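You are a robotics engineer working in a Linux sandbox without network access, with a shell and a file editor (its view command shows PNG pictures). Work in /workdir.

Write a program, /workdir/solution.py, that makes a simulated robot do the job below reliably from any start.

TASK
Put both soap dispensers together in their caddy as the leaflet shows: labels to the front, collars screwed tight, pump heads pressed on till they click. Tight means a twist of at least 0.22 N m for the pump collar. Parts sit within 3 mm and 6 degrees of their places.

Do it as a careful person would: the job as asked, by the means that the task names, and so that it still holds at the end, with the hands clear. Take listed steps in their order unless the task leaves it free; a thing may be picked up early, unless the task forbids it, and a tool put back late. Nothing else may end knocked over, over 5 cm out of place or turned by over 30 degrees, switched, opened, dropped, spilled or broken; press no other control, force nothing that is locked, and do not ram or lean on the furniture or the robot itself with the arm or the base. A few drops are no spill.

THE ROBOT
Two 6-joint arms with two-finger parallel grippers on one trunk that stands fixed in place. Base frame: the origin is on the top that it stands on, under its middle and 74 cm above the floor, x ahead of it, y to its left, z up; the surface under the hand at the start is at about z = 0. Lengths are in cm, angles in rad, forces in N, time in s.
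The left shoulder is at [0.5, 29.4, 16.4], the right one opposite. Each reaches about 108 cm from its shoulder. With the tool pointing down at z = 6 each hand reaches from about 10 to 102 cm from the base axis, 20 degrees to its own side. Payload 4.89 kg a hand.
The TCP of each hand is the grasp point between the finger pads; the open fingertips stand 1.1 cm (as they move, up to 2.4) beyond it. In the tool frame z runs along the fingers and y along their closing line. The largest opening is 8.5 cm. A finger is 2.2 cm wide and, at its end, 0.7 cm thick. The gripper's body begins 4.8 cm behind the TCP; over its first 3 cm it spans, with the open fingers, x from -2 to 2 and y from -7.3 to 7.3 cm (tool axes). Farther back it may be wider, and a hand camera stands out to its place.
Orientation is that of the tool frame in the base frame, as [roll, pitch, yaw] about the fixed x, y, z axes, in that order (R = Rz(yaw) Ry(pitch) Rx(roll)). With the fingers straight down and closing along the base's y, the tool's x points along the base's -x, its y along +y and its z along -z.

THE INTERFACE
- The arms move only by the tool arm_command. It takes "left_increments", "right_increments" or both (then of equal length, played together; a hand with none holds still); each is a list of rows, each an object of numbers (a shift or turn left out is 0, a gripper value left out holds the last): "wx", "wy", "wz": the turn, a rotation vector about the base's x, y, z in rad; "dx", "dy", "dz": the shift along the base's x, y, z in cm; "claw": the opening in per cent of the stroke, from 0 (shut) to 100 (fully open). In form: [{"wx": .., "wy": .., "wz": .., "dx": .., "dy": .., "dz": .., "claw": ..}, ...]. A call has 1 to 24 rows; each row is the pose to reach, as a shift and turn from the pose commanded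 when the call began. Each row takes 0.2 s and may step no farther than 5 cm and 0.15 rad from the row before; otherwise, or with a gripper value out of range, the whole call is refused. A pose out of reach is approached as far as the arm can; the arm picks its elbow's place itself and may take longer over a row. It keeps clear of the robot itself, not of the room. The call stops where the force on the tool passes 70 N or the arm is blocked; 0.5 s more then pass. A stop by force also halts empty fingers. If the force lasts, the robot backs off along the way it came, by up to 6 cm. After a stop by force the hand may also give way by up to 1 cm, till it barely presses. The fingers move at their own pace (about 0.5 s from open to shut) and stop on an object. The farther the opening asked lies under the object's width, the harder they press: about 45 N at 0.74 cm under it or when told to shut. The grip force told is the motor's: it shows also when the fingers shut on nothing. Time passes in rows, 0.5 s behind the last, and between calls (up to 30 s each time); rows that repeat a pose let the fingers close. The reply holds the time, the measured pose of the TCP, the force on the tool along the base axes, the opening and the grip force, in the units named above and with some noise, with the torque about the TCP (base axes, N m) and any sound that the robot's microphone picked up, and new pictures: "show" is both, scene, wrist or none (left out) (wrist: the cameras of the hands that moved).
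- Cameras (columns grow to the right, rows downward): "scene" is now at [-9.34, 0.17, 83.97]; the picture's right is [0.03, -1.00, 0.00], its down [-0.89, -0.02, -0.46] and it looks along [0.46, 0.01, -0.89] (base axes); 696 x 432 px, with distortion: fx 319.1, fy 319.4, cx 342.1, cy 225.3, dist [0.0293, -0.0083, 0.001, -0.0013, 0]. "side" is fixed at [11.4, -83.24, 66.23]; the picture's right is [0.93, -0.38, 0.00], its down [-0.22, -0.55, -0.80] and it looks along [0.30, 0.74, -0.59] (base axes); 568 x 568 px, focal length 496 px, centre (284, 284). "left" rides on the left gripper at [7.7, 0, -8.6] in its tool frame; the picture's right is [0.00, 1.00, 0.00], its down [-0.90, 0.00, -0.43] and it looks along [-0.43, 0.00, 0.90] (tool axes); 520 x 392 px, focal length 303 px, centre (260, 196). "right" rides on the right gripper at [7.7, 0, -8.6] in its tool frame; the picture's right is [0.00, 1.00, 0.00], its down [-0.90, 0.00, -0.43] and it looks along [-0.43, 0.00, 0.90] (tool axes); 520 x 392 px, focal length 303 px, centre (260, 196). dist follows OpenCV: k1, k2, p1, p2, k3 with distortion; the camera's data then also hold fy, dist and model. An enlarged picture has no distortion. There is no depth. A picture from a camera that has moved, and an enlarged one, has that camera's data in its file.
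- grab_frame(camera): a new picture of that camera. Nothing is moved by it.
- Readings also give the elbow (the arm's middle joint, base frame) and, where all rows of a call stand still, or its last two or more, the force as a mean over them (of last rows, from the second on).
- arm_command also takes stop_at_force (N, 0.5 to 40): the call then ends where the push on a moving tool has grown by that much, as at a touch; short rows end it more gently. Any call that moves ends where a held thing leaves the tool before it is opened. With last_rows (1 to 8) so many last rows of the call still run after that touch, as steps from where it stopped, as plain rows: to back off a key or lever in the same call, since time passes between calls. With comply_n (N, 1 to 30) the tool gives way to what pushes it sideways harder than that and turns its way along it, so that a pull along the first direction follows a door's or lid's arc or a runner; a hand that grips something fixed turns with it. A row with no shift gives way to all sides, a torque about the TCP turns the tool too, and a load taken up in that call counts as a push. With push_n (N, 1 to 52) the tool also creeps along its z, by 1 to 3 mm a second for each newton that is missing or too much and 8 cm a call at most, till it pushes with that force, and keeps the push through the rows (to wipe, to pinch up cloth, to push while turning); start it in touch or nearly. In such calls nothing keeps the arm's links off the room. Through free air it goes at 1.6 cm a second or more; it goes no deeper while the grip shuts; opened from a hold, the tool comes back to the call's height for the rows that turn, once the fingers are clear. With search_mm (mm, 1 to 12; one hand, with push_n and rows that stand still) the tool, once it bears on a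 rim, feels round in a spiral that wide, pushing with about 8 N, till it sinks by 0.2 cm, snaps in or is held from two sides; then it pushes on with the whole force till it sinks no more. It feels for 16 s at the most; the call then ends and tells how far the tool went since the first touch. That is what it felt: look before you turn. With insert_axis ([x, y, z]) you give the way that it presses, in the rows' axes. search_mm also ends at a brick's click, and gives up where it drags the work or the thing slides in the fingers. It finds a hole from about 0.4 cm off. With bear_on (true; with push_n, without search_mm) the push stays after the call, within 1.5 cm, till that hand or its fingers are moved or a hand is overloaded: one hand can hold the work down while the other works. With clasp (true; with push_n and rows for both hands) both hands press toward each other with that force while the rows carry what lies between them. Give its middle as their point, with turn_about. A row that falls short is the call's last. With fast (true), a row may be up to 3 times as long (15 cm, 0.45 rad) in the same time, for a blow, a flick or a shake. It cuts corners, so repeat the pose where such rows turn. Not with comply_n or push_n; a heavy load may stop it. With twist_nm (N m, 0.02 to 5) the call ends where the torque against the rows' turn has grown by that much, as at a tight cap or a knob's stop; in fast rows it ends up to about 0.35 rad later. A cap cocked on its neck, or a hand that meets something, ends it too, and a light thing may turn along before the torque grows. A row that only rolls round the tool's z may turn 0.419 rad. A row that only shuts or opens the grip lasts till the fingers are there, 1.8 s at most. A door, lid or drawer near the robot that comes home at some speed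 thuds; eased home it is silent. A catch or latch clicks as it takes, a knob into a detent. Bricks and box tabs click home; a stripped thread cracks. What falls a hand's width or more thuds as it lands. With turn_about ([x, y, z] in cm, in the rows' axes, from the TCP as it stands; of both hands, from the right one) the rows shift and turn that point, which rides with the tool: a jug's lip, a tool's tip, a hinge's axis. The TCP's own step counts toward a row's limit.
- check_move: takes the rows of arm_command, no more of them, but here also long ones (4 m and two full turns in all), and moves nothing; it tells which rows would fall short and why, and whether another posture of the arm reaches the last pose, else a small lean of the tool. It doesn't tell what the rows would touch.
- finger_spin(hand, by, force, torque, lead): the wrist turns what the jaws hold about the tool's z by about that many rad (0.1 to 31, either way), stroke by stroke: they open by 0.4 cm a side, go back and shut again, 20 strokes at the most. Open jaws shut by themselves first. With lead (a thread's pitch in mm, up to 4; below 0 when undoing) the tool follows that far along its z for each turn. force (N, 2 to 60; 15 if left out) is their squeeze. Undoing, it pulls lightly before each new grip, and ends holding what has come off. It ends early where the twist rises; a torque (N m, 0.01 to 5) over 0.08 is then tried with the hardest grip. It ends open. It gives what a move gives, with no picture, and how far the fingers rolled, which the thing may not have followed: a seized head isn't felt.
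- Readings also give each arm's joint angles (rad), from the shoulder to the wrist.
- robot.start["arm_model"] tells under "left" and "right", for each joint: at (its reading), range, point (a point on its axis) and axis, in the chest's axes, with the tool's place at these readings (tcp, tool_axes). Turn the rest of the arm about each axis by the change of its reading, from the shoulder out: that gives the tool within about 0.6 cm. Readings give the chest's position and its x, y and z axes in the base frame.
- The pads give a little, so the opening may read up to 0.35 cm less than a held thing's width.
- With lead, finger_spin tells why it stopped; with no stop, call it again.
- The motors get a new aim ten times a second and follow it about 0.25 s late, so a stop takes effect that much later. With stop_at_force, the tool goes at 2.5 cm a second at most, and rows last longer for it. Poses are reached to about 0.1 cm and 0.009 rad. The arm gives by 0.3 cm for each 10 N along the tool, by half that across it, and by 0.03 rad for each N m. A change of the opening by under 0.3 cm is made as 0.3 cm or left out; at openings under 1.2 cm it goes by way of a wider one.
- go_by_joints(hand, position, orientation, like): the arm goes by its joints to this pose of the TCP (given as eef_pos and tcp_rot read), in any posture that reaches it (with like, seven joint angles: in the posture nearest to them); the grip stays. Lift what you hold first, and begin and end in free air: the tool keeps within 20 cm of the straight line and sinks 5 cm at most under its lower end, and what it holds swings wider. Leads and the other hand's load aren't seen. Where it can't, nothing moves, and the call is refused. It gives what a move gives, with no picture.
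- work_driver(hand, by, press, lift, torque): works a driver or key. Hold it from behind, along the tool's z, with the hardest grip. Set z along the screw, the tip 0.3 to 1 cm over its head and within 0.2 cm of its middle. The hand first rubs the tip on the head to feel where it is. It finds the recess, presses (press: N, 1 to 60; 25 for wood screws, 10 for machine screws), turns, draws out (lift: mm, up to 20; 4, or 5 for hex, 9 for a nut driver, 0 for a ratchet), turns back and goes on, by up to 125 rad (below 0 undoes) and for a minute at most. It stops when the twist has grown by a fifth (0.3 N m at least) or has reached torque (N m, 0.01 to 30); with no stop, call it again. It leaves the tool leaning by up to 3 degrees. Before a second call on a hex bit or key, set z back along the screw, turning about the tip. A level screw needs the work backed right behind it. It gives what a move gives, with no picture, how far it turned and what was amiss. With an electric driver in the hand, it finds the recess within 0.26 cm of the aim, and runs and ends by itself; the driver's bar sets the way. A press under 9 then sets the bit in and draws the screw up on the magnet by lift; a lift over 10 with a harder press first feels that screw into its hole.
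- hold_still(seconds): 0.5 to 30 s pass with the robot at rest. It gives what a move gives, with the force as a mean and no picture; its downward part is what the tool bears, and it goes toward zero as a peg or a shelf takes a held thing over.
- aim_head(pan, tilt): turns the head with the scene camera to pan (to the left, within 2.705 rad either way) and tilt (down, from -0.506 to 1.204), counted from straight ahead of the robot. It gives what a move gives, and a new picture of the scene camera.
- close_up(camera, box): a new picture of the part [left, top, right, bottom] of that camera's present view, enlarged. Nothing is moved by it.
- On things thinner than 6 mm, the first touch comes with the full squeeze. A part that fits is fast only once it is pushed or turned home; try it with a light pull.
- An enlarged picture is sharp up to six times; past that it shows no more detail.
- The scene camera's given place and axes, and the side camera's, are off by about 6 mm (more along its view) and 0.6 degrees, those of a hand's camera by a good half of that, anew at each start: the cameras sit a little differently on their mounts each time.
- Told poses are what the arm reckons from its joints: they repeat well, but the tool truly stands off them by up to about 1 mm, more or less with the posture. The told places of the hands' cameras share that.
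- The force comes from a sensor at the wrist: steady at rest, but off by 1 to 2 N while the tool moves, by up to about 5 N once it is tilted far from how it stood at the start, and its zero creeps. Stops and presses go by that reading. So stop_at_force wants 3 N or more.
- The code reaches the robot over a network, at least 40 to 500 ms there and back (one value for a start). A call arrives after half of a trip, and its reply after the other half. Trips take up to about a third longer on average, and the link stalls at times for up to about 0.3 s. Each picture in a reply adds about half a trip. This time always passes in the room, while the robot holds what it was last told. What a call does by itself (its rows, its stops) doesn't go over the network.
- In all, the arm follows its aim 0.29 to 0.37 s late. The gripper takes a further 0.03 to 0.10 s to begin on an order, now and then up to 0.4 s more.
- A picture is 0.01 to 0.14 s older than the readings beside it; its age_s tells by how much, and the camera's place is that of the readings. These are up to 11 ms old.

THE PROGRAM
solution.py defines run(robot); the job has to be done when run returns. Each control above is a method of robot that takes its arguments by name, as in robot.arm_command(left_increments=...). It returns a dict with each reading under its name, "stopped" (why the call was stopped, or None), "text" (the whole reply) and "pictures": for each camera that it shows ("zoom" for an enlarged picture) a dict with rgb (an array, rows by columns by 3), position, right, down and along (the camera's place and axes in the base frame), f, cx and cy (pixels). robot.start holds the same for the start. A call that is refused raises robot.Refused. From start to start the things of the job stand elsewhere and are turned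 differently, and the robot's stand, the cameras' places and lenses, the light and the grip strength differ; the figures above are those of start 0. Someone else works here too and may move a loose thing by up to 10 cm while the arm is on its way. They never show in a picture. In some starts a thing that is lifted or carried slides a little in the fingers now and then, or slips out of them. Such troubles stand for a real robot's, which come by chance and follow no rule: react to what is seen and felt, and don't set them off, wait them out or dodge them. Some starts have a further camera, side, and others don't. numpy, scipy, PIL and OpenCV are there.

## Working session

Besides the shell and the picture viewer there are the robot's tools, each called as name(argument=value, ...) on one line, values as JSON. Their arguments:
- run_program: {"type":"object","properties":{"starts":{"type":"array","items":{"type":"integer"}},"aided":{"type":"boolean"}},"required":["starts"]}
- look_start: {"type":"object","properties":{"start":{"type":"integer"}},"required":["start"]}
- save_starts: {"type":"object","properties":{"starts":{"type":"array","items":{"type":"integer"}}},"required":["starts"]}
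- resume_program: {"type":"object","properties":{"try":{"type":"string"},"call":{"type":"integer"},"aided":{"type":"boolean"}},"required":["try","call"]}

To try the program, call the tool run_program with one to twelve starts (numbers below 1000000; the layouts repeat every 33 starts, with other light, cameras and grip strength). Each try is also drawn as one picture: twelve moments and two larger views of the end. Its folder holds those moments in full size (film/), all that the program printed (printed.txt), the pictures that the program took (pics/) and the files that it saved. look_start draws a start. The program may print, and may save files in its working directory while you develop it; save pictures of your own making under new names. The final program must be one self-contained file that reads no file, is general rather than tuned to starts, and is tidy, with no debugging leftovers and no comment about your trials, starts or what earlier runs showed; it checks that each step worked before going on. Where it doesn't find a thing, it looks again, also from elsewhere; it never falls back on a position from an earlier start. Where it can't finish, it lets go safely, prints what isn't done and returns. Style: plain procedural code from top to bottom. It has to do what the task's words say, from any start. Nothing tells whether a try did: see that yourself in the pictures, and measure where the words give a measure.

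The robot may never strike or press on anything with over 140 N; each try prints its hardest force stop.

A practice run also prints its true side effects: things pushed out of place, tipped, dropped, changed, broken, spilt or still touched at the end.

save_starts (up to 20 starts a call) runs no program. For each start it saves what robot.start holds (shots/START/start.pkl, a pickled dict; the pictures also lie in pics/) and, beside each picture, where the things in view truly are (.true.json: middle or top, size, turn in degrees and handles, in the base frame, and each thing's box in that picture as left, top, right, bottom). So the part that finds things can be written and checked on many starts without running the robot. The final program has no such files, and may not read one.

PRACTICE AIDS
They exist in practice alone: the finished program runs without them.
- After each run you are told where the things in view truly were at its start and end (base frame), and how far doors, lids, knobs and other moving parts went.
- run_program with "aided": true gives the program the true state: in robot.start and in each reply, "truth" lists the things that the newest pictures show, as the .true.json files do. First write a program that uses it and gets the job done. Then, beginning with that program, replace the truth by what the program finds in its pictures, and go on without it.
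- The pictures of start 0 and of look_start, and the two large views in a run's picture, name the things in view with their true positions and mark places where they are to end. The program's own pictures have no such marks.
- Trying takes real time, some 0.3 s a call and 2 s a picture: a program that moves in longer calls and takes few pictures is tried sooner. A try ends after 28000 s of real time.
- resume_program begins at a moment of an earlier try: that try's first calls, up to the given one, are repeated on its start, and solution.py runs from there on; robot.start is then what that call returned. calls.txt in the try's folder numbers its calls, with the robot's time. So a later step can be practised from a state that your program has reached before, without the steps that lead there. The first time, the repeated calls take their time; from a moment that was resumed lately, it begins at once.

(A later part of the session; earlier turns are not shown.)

```bash
cd /workdir && cat src/f_survey.py src/g_handle.py
```

```text
# ---------------------------------------------------------------- surveying the bench

LOOKOUTS = {'left': [((48, 22), (34, 42)), ((31, 15), (25, 30)), ((38, 4), (36, 6)), ((42, 46), (42, 48))],
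            'right': [((32, -12), (32, -12)), ((42, -27), (39, -27)), ((42, -44), (42, -44))]}
FURTHER_LOOKOUTS = {'left': [((26, 8), (14, 14)), ((36, 52), (20, 58)), ((56, 36), (58, 40))],
                    'right': [((26, -14), (14, -16)), ((52, -34), (56, -34))]}
NEAREST_BOARD = (31, -30, 0)            # the walls are reckoned from the pump board; from here till it is found
STOCK = {'green bottle': 1, 'amber bottle': 1, 'insert': 2, 'head': 2, 'collar': 2, 'seal': 2, 'sleeve': 2}


def is_fitted(thing):
    return any(thing is part for part in fitted_parts())


def loose(*kinds):
    return [thing for thing in of_kind(*kinds) if not is_fitted(thing) and thing is not S.held]


def overview(hand):
    """Wide views of the hand's side of the bench; with each further search they are more, and from other places."""
    views = []
    offset = 4 * min(S.searches, 1) * np.array([np.cos(2.4 * S.searches), np.sin(2.4 * S.searches)])
    for eye, target in LOOKOUTS[hand] + (FURTHER_LOOKOUTS[hand] if S.fruitless else []):
        pose = camera_at(hand, (*(eye + offset), 46), (*target, 0), X)
        if np.isfinite(effort(hand, pose, WIDEST, all_but(S.held))[0]) and travel(hand, pose):
            views.append(look(hand))
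    return views


def fitted_parts():
    return [part for stack in S.stacks.values() for part in stack.values()]


def move_caddy(pose):
    """What is fitted in the caddy moves with it."""
    caddy = of_kind('caddy')[0]
    for part in fitted_parts():
        part.pose = pose @ inverse(caddy.pose) @ part.pose
    caddy.pose = pose


def place_fixture(kind, views):
    """Finds a piece of furniture, or finds it again. True if it shows."""
    known = next(iter(of_kind(kind)), None)
    others, found = all_but(known, *of_kind('unknown')), []
    if known:
        found.append(make_thing(kind, known.pose))
        seen_in = sights(middle_of(known), known.shape.radius + 1.5, views, others)
        fit(found[0], seen_in, LEVEL, 0.2)
        refit(found[0], seen_in, (1.5, 1.5, 0), LEVEL)
    if not known or found[0].score < 0.25:
        found.append(find_fixture(kind, views, [thing for thing in others if not is_fitted(thing)]))
    best = max(found, key=lambda thing: thing.score)
    if not known and (best.score > 0.2 or kind == 'basket'):
        S.things.append(best)
    elif best.score > 0.2:
        if kind == 'caddy':
            move_caddy(best.pose)
        known.pose = best.pose
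    return best.score > 0.2


def calibrate(hand):
    """Measures the hand camera's place on the caddy, seen from above at several wrist angles."""
    for caddy in of_kind('caddy'):
        above, views = frame(caddy.pose[:3, 3]), []
        for y, z, yaw in ((0, 32, 0), (-9 if hand == 'right' or above[1, 3] > 6 else 9, 26, 0), (0, 22, 0), (0, 22, 90), (0, 22, -90)):
            if travel(hand, above @ frame((0, y, z)) @ turned(Z, yaw) @ DOWNWARD):
                views.append(look(hand, middle_of(caddy), 20))
        others = all_but(caddy, *of_kind('unknown'))
        scores = fit_mount(hand, caddy, sights(middle_of(caddy), 11, views, others)) if len(views) > 3 else [0]
        if min(scores) > max(0.25, 0.7 * max(scores)):
            S.calibrated.add(hand)
        else:
            S.correction[hand] = np.eye(4)


def survey():
    """Looks over the whole bench and finds the furniture and the loose parts anew."""
    S.things = all_but(*[part for part in loose(*STOCK) if not is_aloft(part.shape, part.pose)], *of_kind('unknown'))
    if not of_kind('leaflet') or (len(of_kind(*POCKETS)) < 2 and not S.fruitless):
        S.things.append(make_thing('unknown', np.eye(4)))
    views = overview('right')
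    if not of_kind('pump board') and place_fixture('pump board', views):
        of_kind('walls')[0].pose = frame(of_kind('pump board')[0].pose[:3, 3])
    views += overview('left')
    for hand in HANDS:
        if hand not in S.calibrated and place_fixture('caddy', views):
            calibrate(hand)
    for kind in FIXTURES:
        place_fixture(kind, views)
    S.searches += 1
    if len(S.calibrated) < 2 or not of_kind('leaflet') or not of_kind('pump board'):
        S.fruitless = True
        raise Setback('the caddy, the pump board or the leaflet was not found')
    S.things, S.spares, S.views, S.outdated = all_but(*of_kind('unknown')), [], views, False
    for kind, total in STOCK.items():
        count = total - len(of_kind(kind))
        found = [thing for thing in find_parts(kind, views, count) if thing.score > 0.13] if count else []
        S.things += found[:count]
        S.spares += found[count:count + 2]


def next_part(kind, near):
    """The loose part of that kind to go for: one that lies at the given place, or else the one that was seen best."""
    for _ in range(4):
        spares = [thing for thing in S.spares if thing.kind == kind]
        if spares and not loose(kind):
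            S.things.append(spares[0])
            S.spares = [thing for thing in S.spares if thing is not spares[0]]
        if loose(kind) and not S.outdated:
            S.fruitless = False
            return max(loose(kind), key=lambda part: part.score - 0.2 * len(part.tried) + (gap_between(part.pose, near) < 4))
        survey()
        S.fruitless = True
    raise Setback(f'no {kind} was found')


# ---------------------------------------------------------------- picking up and setting down

def holding(width, height, bite, squeeze, spins, lean):
    """width: between the pads. height: where they pinch the part. bite: how far the fingertips reach past that.
    squeeze: how far under the width they are told to close. spins: the angles about its axis at which it can be held.
    lean: how far the tool may lean from that axis when the part is put on its seat."""
    return SimpleNamespace(width=width, height=height, bite=bite, squeeze=squeeze, spins=spins, lean=lean)


ALL_ROUND, SQUARE = range(0, 360, 15), range(0, 360, 90)
HOLDS = {'amber bottle': holding(5.4, 7.0, 1.5, 1.0, SQUARE, 30), 'green bottle': holding(5.4, 7.0, 1.5, 1.0, SQUARE, 30),
         'seal': holding(2.78, 0.71, 0.45, 0.55, ALL_ROUND, 15), 'insert': holding(0.77, 11.8, 1.25, 0.77, ALL_ROUND, 75),
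         'collar': holding(3.5, 1.0, 0.7, 0.7, ALL_ROUND, 15), 'sleeve': holding(1.5, 0.6, 0.35, 0.6, ALL_ROUND, 15),
         'head': holding(2.6, 1.6, 0.75, 1.0, (0, 180, 25, -25, 155, 205), 15)}


def recognise(part, views):
    """Finds the part's pose in close views. If it isn't there, it is struck off."""
    lowest, believed = lowest_of(part), part.score > 0.25
    settle(part, sights_of(part, views), 0.3)
    if part.score < 0.4 or tilt_of(part.pose) > 1:
        reach = 3.5 if part.kind in POCKETS else 1.2
        rival = identify(part.kind, middle_of(part), views, TILTS[part.kind], reach, all_but(part), lowest if lowest > 5 else None)
        if rival.score > part.score + 0.05:
            part.pose, part.score = rival.pose, rival.score
    if part.score < 0.22:
        S.things = all_but(part)
        S.outdated |= believed
        raise Setback(f'the {part.kind} is not where it was seen')


def face_label(bottle, views):
    """Turns the bottle's frame so that its front is the side most likely to bear the label. True if that side is certain."""
    signs = label_signs(bottle, views)
    bottle.pose = bottle.pose @ turned(Z, 90 * np.argmax(signs + (0.1, 0, 0, 0)))
    return signs.max() > 0.8 or np.sort(signs)[-2] < -0.8


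def inspect(bottle):
    """Looks at the bottle from two or three sides, for its pose and its label."""
    views = []
    for count in (1, 2, 3):
        middle = middle_of(bottle)
        ways = [turned(Z, heading)[:3, :3] @ turned(Y, slope)[:3, 2] for heading in range(0, 360, 30) for slope in (25, 40)]
        unseen = [(bottle.pose @ turned(Z, 90 * side))[:3, 0] for side in np.flatnonzero(np.abs(label_signs(bottle, S.views + views)) < 0.8)]
        gains = [sum(way @ normal > 0.35 for normal in unseen)
                 + min([angle_between(way, eye_pose(view)[:3, 3] - middle) for view in views] + [45]) / 10 for way in ways]
        poses = [camera_at('left', middle + 33 * way, middle, down) for way in ways for down in (X, Y, -Y, -X)]
        hand, _ = reach_one(HANDS, poses, penalties=-np.repeat(gains, 4))
        views.append(look(hand, middle, 22))
        if count > 1:
            recognise(bottle, views)
            if face_label(bottle, views):
                break
    return views


def grips_on(part, leans):
    """Tool poses that hold the part, each with its lean from the part's axis and how far the pads are off their best place."""
    hold, pose, grips = HOLDS[part.kind], part.pose, []
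    if hold.spins is ALL_ROUND and 1 < tilt_of(pose) < 179:
        pose = pose @ turned(Z, np.degrees(np.arctan2(pose[2, 1], pose[2, 0])))
    tip, pinch = fingertip(hold.width), apply(pose, hold.height * Z)
    for spin, lean in itertools.product(hold.spins, leans):
        tool = pose @ frame(hold.height * Z) @ turned(Z, spin) @ turned(Y, lean) @ DOWNWARD @ frame((hold.bite - tip) * Z)
        shifts = [0 * Z]
        if lean and part.kind not in POCKETS:
            shifts += [lift * unit(Z - tool[2, 1] * tool[:3, 1]) for lift in (0.2, 0.4, 0.6)]
        elif part.kind in ('seal', 'sleeve'):
            shifts += [aside * tool[:3, 0] for aside in (-0.55, 0.55)]
        for shift in shifts:
            x, _, z = apply(inverse(frame(shift) @ tool), pinch)
            if tool[2, 2] < -0.35 and z < tip - 0.15 and abs(x) + z < tip + 0.45:
                grips.append((frame(shift) @ tool, lean, np.linalg.norm(shift)))
    return grips


def plan_grasps(part, seat):
    """Ways to take the part, the best first: along its axis if that can be done and suits its seat, else at a lean."""
    hold = HOLDS[part.kind]
    stand_off = 9 if part.kind in POCKETS else 6
    others = all_but(part)
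    for leans in ([0], range(-135, 136, 15)):
        plans = []
        for play_room in (2.0, 1.0) if part.kind in POCKETS else (1.4, 0.7):
            gap, grips = hold.width + play_room, grips_on(part, leans)
            if not grips:
                continue
            tools, lean, off = map(np.array, zip(*grips))
            free = (tool_room(tools, gap, S.things) > SNUG) & (tool_room(tools, hold.width, others) > SNUG)
            tools, lean, off = tools[free], lean[free], off[free]
            if not free.any():
                continue
            hovers = tools @ frame(-stand_off * Z)
            crowded = 2 * (1.2 - tool_room(frame(Z) @ tools, gap, others)).clip(0) + 6 * (0.3 - tool_room(tools, gap, others)).clip(0)
            slope = np.degrees(np.arccos(-tools[:, 2, 2].clip(-1, 1)))
            cost = crowded + 2 * off - play_room + (slope / 30) ** 2 + (lean / 30) ** 2
            detour = 7 - 1.5 * tool_room(inverse(part.pose) @ tools, gap, []).clip(-3, 0)
            for tried in part.tried:
                cost += 3 * (np.abs(tools[:, :3, 1] @ tried[:3, 1]) > 0.9)
            for hand in HANDS:
                total = cost + (effort(hand, tools, gap, others) + effort(hand, hovers, gap, S.things)) / 2 + 0.5 * (hand != S.busy)
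                onward = np.where(np.abs(lean) <= hold.lean, 0, np.inf)
                if hold.spins is not ALL_ROUND:
                    onward += effort(hand, seat @ inverse(part.pose) @ tools, gap, all_but(part, *of_kind('caddy'))) / 2
                total += np.minimum(onward, detour) if lean.any() else onward
                plans += [SimpleNamespace(cost=total[i], hand=hand, tool=tools[i], hover=hovers[i], gap=gap, direct=np.isfinite(onward[i]))
                          for i in np.flatnonzero(np.isfinite(total))]
        if plans:
            return sorted(plans, key=lambda plan: plan.cost)
    part.tried.append(np.eye(4))
    raise Setback(f'the {part.kind} cannot be reached')


def unlike(plans):
    """The plans without those that are much like a better one."""
    kept = []
    for plan in plans:
        if all(plan.hand != other.hand or np.trace(plan.tool[:3, :3] @ other.tool[:3, :3].T) < 2.7 for other in kept):
            kept.append(plan)
    return kept


def take_hold(hand, part):
    """Closes the fingers on the part and checks that they have it."""
    hold = HOLDS[part.kind]
    set_gap(hand, hold.width - hold.squeeze)
    if abs(gap_of(hand) - hold.width + 0.1) > 0.3:
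        raise Setback(f'the fingers missed the {part.kind}')
    part.hand, part.gap, part.grip = hand, gap_of(hand), inverse(tool_pose(hand)) @ part.pose
    S.held = part


def grasp(part, seat):
    """Looks closely and takes hold of the part; it is held direct if that grip will do for putting it on its seat."""
    views = inspect(part) if part.kind in POCKETS else []
    for count in range(4):
        plans = plan_grasps(part, seat)
        plan = next((plan for plan in plans if plan.hand == S.busy and is_near(tool_pose(plan.hand), plan.hover, 3, 0.4)), None)
        if count and plan and (count > 1 or plan.cost < plans[0].cost + 1.5):
            break
        plan = next((plan for plan in unlike(plans)[:12] if travel(plan.hand, plan.hover, plan.gap)), None)
        if plan is None:
            raise Setback(f'no clear way to the {part.kind} was found')
        views.append(look(plan.hand, middle_of(part), 2 * part.shape.radius + 3.5))
        if part.kind in POCKETS and score_of(part, sights_of(part, views[-1:])) < 0.15:
            views = views[-1:]
        recognise(part, views)
        if part.kind in POCKETS:
            face_label(part, views)
    else:
        raise Setback(f'the pose of the {part.kind} stays unclear')
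    hand = plan.hand
    part.tried.append(plan.tool)
    play(hand, straight(tool_pose(hand), plan.hover), plan.gap)
    feel(hand, plan.hover, plan.tool, 8, 0.5)
    if gap_between(tool_pose(hand), plan.tool) > 0.25:
        raise Setback(f'the fingers met something on their way to the {part.kind}')
    take_hold(hand, part)
    part.tried, part.direct = [], plan.direct


def lift(part):
    """Lifts the part off its peg or out of its rack, then draws back the way that the hand came."""
    upright = tilt_of(part.pose) < 10
    rise(part.hand, 13 if upright and part.kind == 'insert' else 3.2 if upright and part.kind in POCKETS else 1)
    glide(part.hand, tool_pose(part.hand) @ frame(-4 * Z), 2.5)


def check_grip():
    """Looks at the held part: it may have slid or turned between the pads."""
    part, hand = S.held, S.held.hand
    view = look(hand, middle_of(part), 2 * part.shape.radius + 3)
    tool, slide = view.fingers.pose, min(2.5, part.shape.radius)
    give = np.array([0.02 if part.kind in POCKETS else 0.08, 0.05, 0.05, 0.001, 0.004, 0.03 if part.kind == 'head' else 0.001])
    part.pose = tool @ part.grip
    seen_in = sights_of(part, [view], slide)
    fit(part, seen_in, give, 0.1, tool[:3, :3])
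    refit(part, seen_in, (0, 0, slide), give * (1, 1, 3, 1, 1, 1), tool[:3, :3])
    refit(part, seen_in, (slide / 2, 0, slide), (0.5, 0.05, 0.5, 0.002, 0.1, give[5]), tool[:3, :3])
    part.grip = inverse(tool) @ part.pose
    part.pose = tool_pose(hand) @ part.grip


def let_go(hand):
    S.held = None
    set_gap(hand, min(gap_of(hand) + 1.2, WIDEST))


def free_spots(count):
    """Open places on the bare bench top, handy to both arms and to the caddy."""
    spots = grid(np.arange(18, 50, 3), np.arange(-30, 46, 3), [0.5])
    room = room_among(all_but(S.held), spots, 0, 8.0)
    from_bases = np.min([np.hypot(*(spots - arm.points[0]).T[:2]) for arm in S.arms.values()], axis=0)
    cost = np.hypot(*(spots - middle_of(of_kind('caddy')[0])).T[:2]) / 10 - room + (36 - from_bases).clip(0)
    best = [i for i in np.argsort(cost) if room[i] > 0.6 * S.held.shape.radius + 1.5]
    return spots[best[:count]] - 0.5 * Z


def set_down():
    """Puts the held part on a free place, as near to upright as the hand can turn it.
    A bottle that wouldn't stand is laid flat, so that it can be taken from the side of its neck."""
    part, hand = S.held, S.held.hand
    check_grip()
    axis, others = part.grip[:3, 2], all_but(part)
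    upright = np.degrees(np.arctan2(axis[0], -axis[2]))
    tilts = {max(0, abs(upright) - lean) for lean in (90, 75, 60, 45)}
    if part.kind in (*POCKETS, 'insert'):
        tilts = {90 if tilt > 10 or part.kind == 'insert' else tilt for tilt in tilts}
    places = list(itertools.product(enumerate(free_spots(14)), range(0, 360, 30)))
    goals, costs = [], []
    for tilt in tilts:
        turns = [turned(Z, heading) @ turned(Y, upright - np.copysign(tilt, upright)) @ DOWNWARD for _, heading in places]
        poses = np.array([resting(part.shape, turn @ part.grip, spot, 0) for turn, ((_, spot), _) in zip(turns, places)]) @ inverse(part.grip)
        short = max(0, 0.2 - tool_room(poses[:1], part.gap, [])[0])
        poses = frame((short + 0.3) * Z) @ poses
        cost = tilt / 5 + 20 * short + np.array([rank / 4 for (rank, _), _ in places])
        cost += (effort(hand, poses, WIDEST, others) + effort(hand, poses @ frame(-6 * Z), WIDEST, others)) / 2
        if tilt == 90:
            regrips = poses @ turned(Y, np.copysign(40, upright) - upright) @ frame(-4 * Z)
            cost += np.min([effort(hand, regrips @ turned(Z, spin), WIDEST, others) for spin in (0, 180)], axis=0).clip(0, 30)
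        goals, costs = [*goals, *poses], [*costs, *cost]
    _, index = reach_one([hand], frame(3 * Z) @ goals, penalties=np.array(costs))
    feel(hand, frame(3 * Z) @ goals[index], frame(-0.4 * Z) @ goals[index], 4, 0.25)
    let_go(hand)
    glide(hand, tool_pose(hand) @ frame(-6 * Z), 2.5)
```

```bash
cd /workdir && cat src/h_steps.py src/z_dev.py
```

```text
# ---------------------------------------------------------------- putting the dispensers together

def seating(height, entry, rest, slack, guide):
    """height: of the part's foot over the bench when it is home. entry: how much higher it may first touch.
    rest: how much higher it is when the hand has lowered it. slack: within so much of that, it is surely on its seat.
    guide: the part by which the hand aims."""
    return SimpleNamespace(height=height, entry=entry, rest=rest, slack=slack, guide=guide)


SEATS = {'bottle': seating(CADDY_FLOOR, 2.8, 0, 1.5, None), 'seal': seating(11.5, 0.6, 0.25, 0.22, 'bottle'),
         'insert': seating(2.3, 10.0, 0, 1.5, 'seal'), 'collar': seating(10.8, 4.9, 0.9, 0.4, 'insert'),
         'sleeve': seating(12.8, 2.9, 0, 0.9, 'insert'), 'head': seating(14.55, 1.15, 0.65, 0.25, 'insert')}
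TIGHT = 0.22
FAINT = 0.15


def seat_of(step, pocket):
    """The pose of that step's part when it is home."""
    seat = of_kind('caddy')[0].pose @ frame((0, POCKETS[pocket], SEATS[step].height))
    if SEATS[step].guide:
        seat[:2, 3] = S.stacks[pocket][SEATS[step].guide].pose[:2, 3]
    return seat


def showing(part, pose):
    """What there is to see of the part when it sits at that pose on a bottle."""
    return make_thing('stem' if part.kind == 'insert' else part.kind, pose)


def seek_caddy(hand):
    """Looks for the caddy from high above the place where it last stood."""
    place = middle_of(of_kind('caddy')[0])
    poses = [camera_at(hand, place + (0, y, 44), place, X) for y in (-9, 9)]
    if not place_fixture('caddy', [look(hand) for pose in poses if travel(hand, pose)]):
        raise Setback('the caddy was not found')


def sight_seat(hand, step, pocket):
    """Measures where the caddy and the part that takes the next one stand. False if the caddy doesn't show where it was."""
    caddy, stack = of_kind('caddy')[0], S.stacks[pocket]
    seen_in = sights_of(caddy, [look(hand, middle_of(caddy), 22)])
    found = make_thing('caddy', caddy.pose)
    fit(found, seen_in, LEVEL, 0.15)
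    if refit(found, seen_in, (1.5, 1.5, 0), LEVEL) < 0.2:
        return False
    move_caddy(found.pose)
    if SEATS[step].guide:
        guide = stack[SEATS[step].guide]
        seen_in = sights_of(guide, [look(hand, apply(guide.pose, (guide.shape.height - 1) * Z), 9)])
        found, give = showing(guide, guide.pose), (0.3, 0.3, 0.01, 0.0005, 0.0005, 0.005)
        fit(found, seen_in, give, 0.1)
        if refit(found, seen_in, (0.5, 0.5, 0), give) > FAINT:
            guide.pose[:2, 3] = found.pose[:2, 3] + found.pose[:2, 2] * guide.shape.height
        elif guide is list(stack.values())[-1]:
            stack.popitem()
            raise Setback(f'the {guide.kind} no longer shows on its seat')
    return True


def excess(part, step):
    """How much higher the part is than the hand should be able to lower it."""
    return part.pose[2, 3] - SEATS[step].height - SEATS[step].rest


def put_on(step, pocket):
    """Lowers the held part onto its seat, or onto the thread or catch above it."""
    part, hand, seat = S.held, S.held.hand, SEATS[step]
    spins = ALL_ROUND if HOLDS[part.kind].spins is ALL_ROUND else [0]
    for attempt in range(3):
        goals = np.array([seat_of(step, pocket) @ turned(Z, spin) @ inverse(part.grip) for spin in spins])
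        costs = effort(hand, goals, WIDEST, all_but(part, of_kind('caddy')[0], *S.stacks[pocket].values()))
        hovers = [frame((seat.entry + 7) * Z + 2 * side * goal[:3, 1]) @ goal for goal in goals for side in (1, -1)]
        _, index = reach_one([hand], hovers, penalties=np.repeat(costs, 2))
        check_grip()
        if not sight_seat(hand, step, pocket):
            seek_caddy(other_hand(hand))
            continue
        goal = seat_of(step, pocket) @ turned(Z, spins[index // 2]) @ inverse(part.grip)
        above, bottom = frame((seat.entry + 0.7) * Z) @ goal, frame((seat.rest - 0.2) * Z) @ goal
        glide(hand, frame(2 * Z) @ above)
        glide(hand, above)
        feel(hand, above, bottom, 5, 0.3 if step == 'insert' else 0.15)
        if excess(part, step) > 0.25:
            check_grip()
        if 0.25 < excess(part, step) < seat.slack:
            feel(hand, tool_pose(hand), bottom, 5, 0.15)
        elif excess(part, step) > seat.slack and attempt and step != 'insert':
            play(hand, [tool_pose(hand)] * 2, push_n=9, search_mm=3, insert_axis=[0, 0, -1])
        if excess(part, step) < seat.slack:
            return
        rise(hand, seat.entry + 2 - seat.rest - excess(part, step))
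    raise Setback(f'the {part.kind} does not go onto its seat')


def tighten(hand, collar, seat):
    """Screws the collar down, then proves the twist with the hardest grip."""
    hold, start = HOLDS['collar'], tool_pose(hand)
    square = frame(np.r_[collar.pose[:2, 3], seat[2, 3] + hold.height - hold.bite + fingertip(hold.width)])
    square = square @ turned(Z, yaw_of(start) + 180) @ DOWNWARD
    upper = frame((collar.pose[2, 3] - seat[2, 3]) * Z) @ square
    S.held = None
    if gap_between(start, upper) > 0.2 or angle_between(start[:3, 2], -Z) > 1.5:
        set_gap(hand, hold.width + 1.2)
        glide(hand, upper)
    for _ in range(3):
        note(S.robot.finger_spin(hand=hand, by=25, force=20, torque=TIGHT + 0.08, lead=3))
        set_gap(hand, hold.width + 1.2)
        glide(hand, frame(0.2 * Z) @ square)
        set_gap(hand, 0)
        gripped = tool_pose(hand)
        if gap_of(hand) < hold.width - 0.4:
            break
        play(hand, [gripped @ turned(Z, 0.7 * k) for k in range(1, 21)], twist_nm=TIGHT + 0.05)
        if 'torque' in (S.reply['stopped'] or ''):
            return
    raise Setback('the collar does not come tight')


def press_home(hand, head, seat):
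    """Turns the nozzle to the front and pushes the head onto the stem till it clicks. True if it is on."""
    facing = nudged(head.pose, 0, Z * turn_of(seat @ inverse(head.pose)), head.pose[:3, 3])
    if angle_between(head.pose[:3, 0], facing[:3, 0]) > 2:
        glide(hand, facing @ inverse(head.grip))
    home = frame((seat[2, 3] - head.pose[2, 3]) * Z) @ tool_pose(hand)
    for force in (22, 32):
        if not head.clicked:
            feel(hand, tool_pose(hand), frame(-GIVE * (force + 3) * Z) @ home, force, 0.08)
            play(hand, [frame(GIVE * S.reply[hand + '_contact_force'][2] * Z) @ tool_pose(hand)])
    check_grip()
    return head.clicked or head.pose[2, 3] < seat[2, 3] + 0.2


def is_home(part, step, pocket):
    """Looks at the part that was just let go, from further sides if need be, and tells whether it sits where and as it should."""
    hand, seat, views = S.busy, seat_of(step, pocket), []
    aim, size = (apply(seat, 12 * Z), 9) if step == 'insert' else (apply(seat, part.shape.middle), 2 * part.shape.radius + 3)
    for bearings in ((0, 15, -15) if step == 'bottle' else (), (35, 55, 15), (-35, -55, -15)):
        if bearings:
            fronts = [seat @ turned(Z, bearing) @ frame((8, 0, 22 - seat[2, 3])) @ turned(Z, 180) @ DOWNWARD for bearing in bearings]
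            reach_one([hand], fronts, penalties=np.arange(3))
        views.append(look(hand, aim, size))
        found, seen_in, higher = showing(part, seat), sights_of(part, views[-2:]), 0.7 * (len(views) > 2)
        fit(found, seen_in, (0.3, 0.3, 0.02, 0.002, 0.002, 0.1), 0.15)
        refit(found, seen_in, (0.7, 0.7, higher), (0.2, 0.2, 0.01 + higher / 7, *[0.002 if step == 'insert' else 0.03] * 2, 0.1))
        part.pose, part.score = found.pose, found.score
        if step == 'bottle':
            face_label(part, views)
        askew = np.degrees(np.linalg.norm(turn_of(part.pose @ inverse(seat)))) if step in ('bottle', 'head') else tilt_of(part.pose)
        if part.score > FAINT and gap_between(part.pose, seat) < 0.5 and askew < (4 if step == 'head' else 7):
            return True
    if part.score < 2 * FAINT:
        part.pose = seat
    return False


def fetch(kind, step, pocket):
    """Gets the step's part into a hand, upright. True if the hand has taken it on the stem, where it was left before."""
    for _ in range(4):
        if S.held:
            set_down()
        part = next_part(kind, seat_of(step, pocket))
        grasp(part, seat_of(step, pocket))
        if SEATS[step].guide == 'insert' and np.hypot(*(part.pose - seat_of(step, pocket))[:2, 3]) < 0.5 and excess(part, step) < 0.5:
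            return True
        lift(part)
        if part.direct:
            return False
    raise Setback(f'the {kind} could not be stood upright')


def open_jobs():
    """The steps still to do, in the leaflet's order. The bottle in hand goes first; one that gives trouble waits for the other."""
    pockets = sorted(S.stacks, key=lambda pocket: -1 if S.held and S.held.kind == pocket else S.attempts['bottle', pocket] // 3)
    return [(step, pocket) for step in SEATS for pocket in pockets if step not in S.stacks[pocket]]


def install():
    """Fetches the part for the next step, fits it and checks it."""
    step, pocket = open_jobs()[0]
    kind = pocket if step == 'bottle' else step
    S.attempts[step, pocket] += 1
    if (S.held and S.held.kind == kind and S.held.direct) or not fetch(kind, step, pocket):
        put_on(step, pocket)
    part, hand, seat = S.held, S.held.hand, seat_of(step, pocket)
    if step == 'collar':
        tighten(hand, part, seat)
    pressed = step != 'head' or press_home(hand, part, seat)
    let_go(hand)
    rise(hand, 6)
    if not (is_home(part, step, pocket) and pressed):
        raise Setback(f'the {kind} does not sit as it should')
    part.pose = frame(np.r_[(part.pose - seat)[:2, 3], 0]) @ seat
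    S.stacks[pocket][step] = part
    print(f'{S.reply["clock"]:.0f} s: the {step} is fitted ({pocket})')


def back_off():
    """After a setback: the hand lets go unless it carries a part, and draws back if it is down among the things."""
    hand = S.busy
    if not S.held and S.reply[hand + '_grip_force'] > 3:
        let_go(hand)
    if room_among(all_but(S.held), tool_pose(hand)[None, :3, 3], 0, 5.0)[0] < 4 or tool_pose(hand)[2, 3] < 8:
        play(hand, straight(tool_pose(hand), tool_pose(hand) @ frame(-6 * Z), 2.5))


def persist(action, *arguments):
    """Tries the action till it works, a few times at most."""
    for attempt in range(8):
        try:
            if attempt:
                back_off()
            action(*arguments)
            return True
        except (Setback, S.robot.Refused) as setback:
            print(f'{S.reply["clock"]:.0f} s: {setback}')
    return False


def begin(robot):
    S.robot, S.reply, S.held, S.busy = robot, robot.start, None, 'left'
    S.arms = {hand: make_arm(hand) for hand in HANDS}
    S.mount = {hand: inverse(tool_pose(hand)) @ camera_pose(robot.start['pictures'][hand]) for hand in HANDS}
    S.correction, S.calibrated = {hand: np.eye(4) for hand in HANDS}, set()
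    S.things = [make_thing('arm base', frame((*arm.points[0, :2], 0))) for arm in S.arms.values()]
    S.things += [make_thing('mast', np.eye(4)), make_thing('walls', frame(NEAREST_BOARD))]
    S.stacks, S.attempts = {pocket: {} for pocket in POCKETS}, collections.Counter()
    S.spares, S.views, S.searches, S.outdated, S.fruitless = [], [], 0, True, False


def run(robot):
    begin(robot)
    if persist(survey):
        for bottle in sorted(of_kind(*POCKETS), key=lambda bottle: gap_between(bottle.pose, of_kind('caddy')[0].pose)):
            S.stacks[bottle.kind] = S.stacks.pop(bottle.kind)
        while open_jobs() and sum(S.attempts.values()) < 60 and persist(install):
            pass
    if open_jobs():
        persist(back_off)
    if S.held:
        persist(set_down)
    for hand in (S.busy, other_hand(S.busy)):
        persist(park, hand, parkings(hand))
    undone = ', '.join(f'{step} ({pocket})' for step, pocket in open_jobs())
    print(f'Not done: {undone}' if undone else 'Both dispensers are put together.')


# ================================================================ development only
import sys, os, time, pickle, traceback, builtins, re
np.set_printoptions(precision=2, suppress=True, linewidth=200)
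D = SimpleNamespace(n=0, truth={}, shots=0, log=open('log.txt', 'w', buffering=1), t0=time.process_time(), w0=time.time(), fails=0)
RESUME = None
MAXFAIL, MAXTIME = 4, 1500
NAMES = {'soap caddy': 'caddy', 'hand soap bottle': 'amber bottle', 'dish soap bottle': 'green bottle', 'neck seal': 'seal', 'pump insert': 'insert',
         'pump collar': 'collar', 'stem sleeve': 'sleeve', 'pump head': 'head', 'linen basket': 'basket', 'leaflet': 'leaflet',
         'bottle board': 'bottle board', 'pump board': 'pump board'}
def log(*a): builtins.print(*a, file=D.log)
def print(*a):
    log('##', *a)
    if 'is fitted' not in str(a) and 'put together' not in str(a):
        builtins.print(*a); D.fails += 1
        if D.fails >= MAXFAIL or S.reply['clock'] > MAXTIME: raise SystemError('given up')
def chain():
    f, out = sys._getframe(2), []
    while f and f.f_code.co_name not in ('persist', '_run'):
        if not f.f_code.co_name.startswith(('<', '_')) and f.f_code.co_name not in ('play', 'follow'): out.append(f.f_code.co_name)
        f = f.f_back
    return '<'.join(out[:4])
class Proxy:
    def __init__(self, robot): self.r, self.start, self.Refused = robot, robot.start, robot.Refused
    def __getattr__(self, name):
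        def _call(**k):
            D.n += 1
            try: r = getattr(self.r, name)(**k)
            except self.r.Refused as e:
                log(D.n, 'REFUSED', name, chain(), e); raise
            hand = k.get('hand') or k.get('camera') or ('left' if 'left_increments' in k else 'right')
            opts = {a: b for a, b in k.items() if 'increments' not in a and a not in ('hand', 'camera', 'box')}
            if r.get('truth') and r.get('pictures'): D.truth = r['truth']
            if hand + '_eef_pos' in r:
                T = frame(r[hand + '_eef_pos'], Rotation.from_euler('xyz', r[hand + '_tcp_rot']).as_rotvec())
                extra = [l for l in r['text'].split('\n') if not re.match(r'(clock|left_|right_|chest|head pan|stopped|left joints allow|right joints allow|hardest press|stops so far|$)', l)]
                log(f"{D.n} {r['clock']:.0f}s {hand[0].upper()} {chain()} n{len(k.get(hand + '_increments', []))} {opts or ''} p{T[:3, 3]} tilt{angle_between(T[:3, 2], -Z):.0f} "
                    f"yaw{(yaw_of(T)) % 360 - 180:.0f} gap{r[hand + '_finger_gap']:.2f} g{r[hand + '_grip_force']:.0f} F{np.array(r[hand + '_contact_force']).round(1)}",
                    ('STOP ' + r['stopped'].replace('the force on the tool changed by as much as was asked', 'touch').split('; the commanded')[0]) if r.get('stopped') else '', ' | '.join(extra)[:400])
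            else: log(D.n, hand[0].upper(), name, chain())
            return r
        return _call
def true_of(thing):
    c = [t for t in (D.truth.values() if isinstance(D.truth, dict) else D.truth) if NAMES.get(t['name']) == thing.kind]
    if not c: return ''
    t = min(c, key=lambda t: np.linalg.norm(middle_of(thing) - t['centre']))
    m = apply(thing.pose, (0, 0, thing.shape.middle[2])) if thing.kind == 'head' and 0 else middle_of(thing)
    return f" err{m - t['centre']} truetilt{t.get('tilt') or 0} dyaw{(yaw_of(thing.pose) - t['yaw'] + 90 + 180) % 360 - 180:.0f}"
def told(thing): return f"{thing.kind} {thing.score:.2f} at{thing.pose[:3, 3]} tilt{tilt_of(thing.pose):.1f} yaw{yaw_of(thing.pose):.0f}" + true_of(thing)
def shot(view, things, name):
    im = (255 * (view.rgb / 255.) ** 0.7).astype('u1').copy()
    for t in things:
        e = outline(t.shape, t.pose, eye_pose(view)[:3, 3], planes_in([view.fingers, *all_but(t)]), 200, True)
        for u, v in project(view, apply(t.pose, e.point)):
            if 0 <= u < im.shape[1] - 1 and 0 <= v < im.shape[0] - 1: im[int(round(v)), int(round(u))] = (0, 255, 0)
    os.makedirs('d', exist_ok=True)
    cv2.imwrite(f'd/{D.n:04d}_{name}.jpg', im[::-1, ::-1, ::-1], [cv2.IMWRITE_JPEG_QUALITY, 88])
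def after(name):
    def _deco(post):
        old = globals()[name]
        def _new(*a, **k):
            try:
                out = old(*a, **k)
            except Setback:
                post(None, *a, **k); raise
            post(out, *a, **k)
            return out
        _new.__name__ = name
        globals()[name] = _new
    return _deco
_make_view = make_view
def make_view(hand, picture, gap):
    v = _make_view(hand, picture, gap); v.rgb = picture['rgb']; D.view = v
    os.makedirs('k', exist_ok=True)
    keep = {k: picture[k] for k in ('position', 'right', 'down', 'along', 'f', 'cx', 'cy')}
    pickle.dump(dict(keep, jpg=cv2.imencode('.png', picture['rgb'])[1], hand=hand, gap=gap, truth=D.truth, why=chain(), mount=S.mount, correction=dict(S.correction),
                     things=[(t.kind, t.pose.copy(), t.score, is_fitted(t), t is S.held) for t in S.things]), open(f'k/{D.n:04d}.pkl', 'wb'))
    return v
@after('survey')
def _(out):
    for t in S.things + S.spares:
        if t.shape.point.size: log('   ', 'spare' if any(t is s for s in S.spares) else '', told(t))
    log('    cpu', round(time.process_time() - D.t0), 'corr', {h: np.r_[c[:3, 3], np.degrees(turn_of(c))] for h, c in S.correction.items()})
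    for i, v in enumerate(S.views): shot(v, [t for t in S.things if t.shape.point.size], f'survey{i}')
@after('recognise')
def _(out, part, views): log('    recognise', told(part)); shot(views[-1], [part], 'rec_' + part.kind[:5])
@after('face_label')
def _(out, bottle, views): log('    label', out, label_signs(bottle, views), told(bottle))
@after('check_grip')
def _(out):
    p = S.held
    if p: log('    grip', p.grip[:3, 3], 'axis', p.grip[:3, 2], told(p)); shot(D.view, [p], 'grip_' + p.kind[:5])
@after('sight_seat')
def _(out, hand, step, pocket):
    g = [of_kind('caddy')[0]] + ([S.stacks[pocket][SEATS[step].guide]] if SEATS[step].guide else [])
    log('    seat', out, D.scores[-2:], *map(told, g)); shot(D.view, g, 'seat_' + step)
D.scores = []
@after('refit')
def _(out, *a): D.scores.append(round(float(out), 2))
@after('is_home')
def _(out, part, step, pocket): log('    home', out, (part.pose - seat_of(step, pocket))[:3, 3], told(part)); shot(D.view, [part], 'home_' + step)
@after('fit_mount')
def _(out, hand, *a): log('    mount', hand, np.round(out, 2))
@after('plan_grasps')
def _(out, part, seat):
    if out: log('    plan', len(out), f'{out[0].hand} cost{out[0].cost:.1f} gap{out[0].gap:.1f} direct{out[0].direct} p{out[0].tool[:3, 3]} z{out[0].tool[:3, 2]} y{out[0].tool[:3, 1]}')
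_persist = persist
def persist(action, *a):
    if RESUME and action is survey and not D.__dict__.get('skipped'):
        D.skipped = True; return True
    D.begun, D.fails = True, 0
    log('=====', action.__name__, open_jobs()[:1], 'call', D.n, 'cpu', round(time.process_time() - D.t0), 'real', round(time.time() - D.w0))
    os.makedirs('st', exist_ok=True)
    pickle.dump({k: v for k, v in vars(S).items() if k not in ('robot', 'views', 'reply')} | {'start': dict(S.robot.start), 'last': dict(S.reply)}, open(f'st/{D.n:04d}.pkl', 'wb'))
    return _persist(action, *a)
_run, _begin = run, begin
def begin(robot):
    if not RESUME: return _begin(robot)
    saved = pickle.load(open(RESUME, 'rb')); now = robot.start if 'left_eef_pos' in robot.start else saved['last']; saved.pop('last', 0); robot.start = saved.pop('start')
    vars(S).update(saved); S.robot, S.reply, S.views = robot, now, []
    D.n = int(os.path.basename(RESUME)[:4])
    for t in S.things + S.spares: t.shape = SHAPES[t.kind]
def run(robot):
    try: _run(Proxy(robot))
    except SystemError: log('GIVEN UP')
    except Exception: log(traceback.format_exc()); builtins.print(traceback.format_exc()[-200:])
    log('cpu', round(time.process_time() - D.t0))
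```

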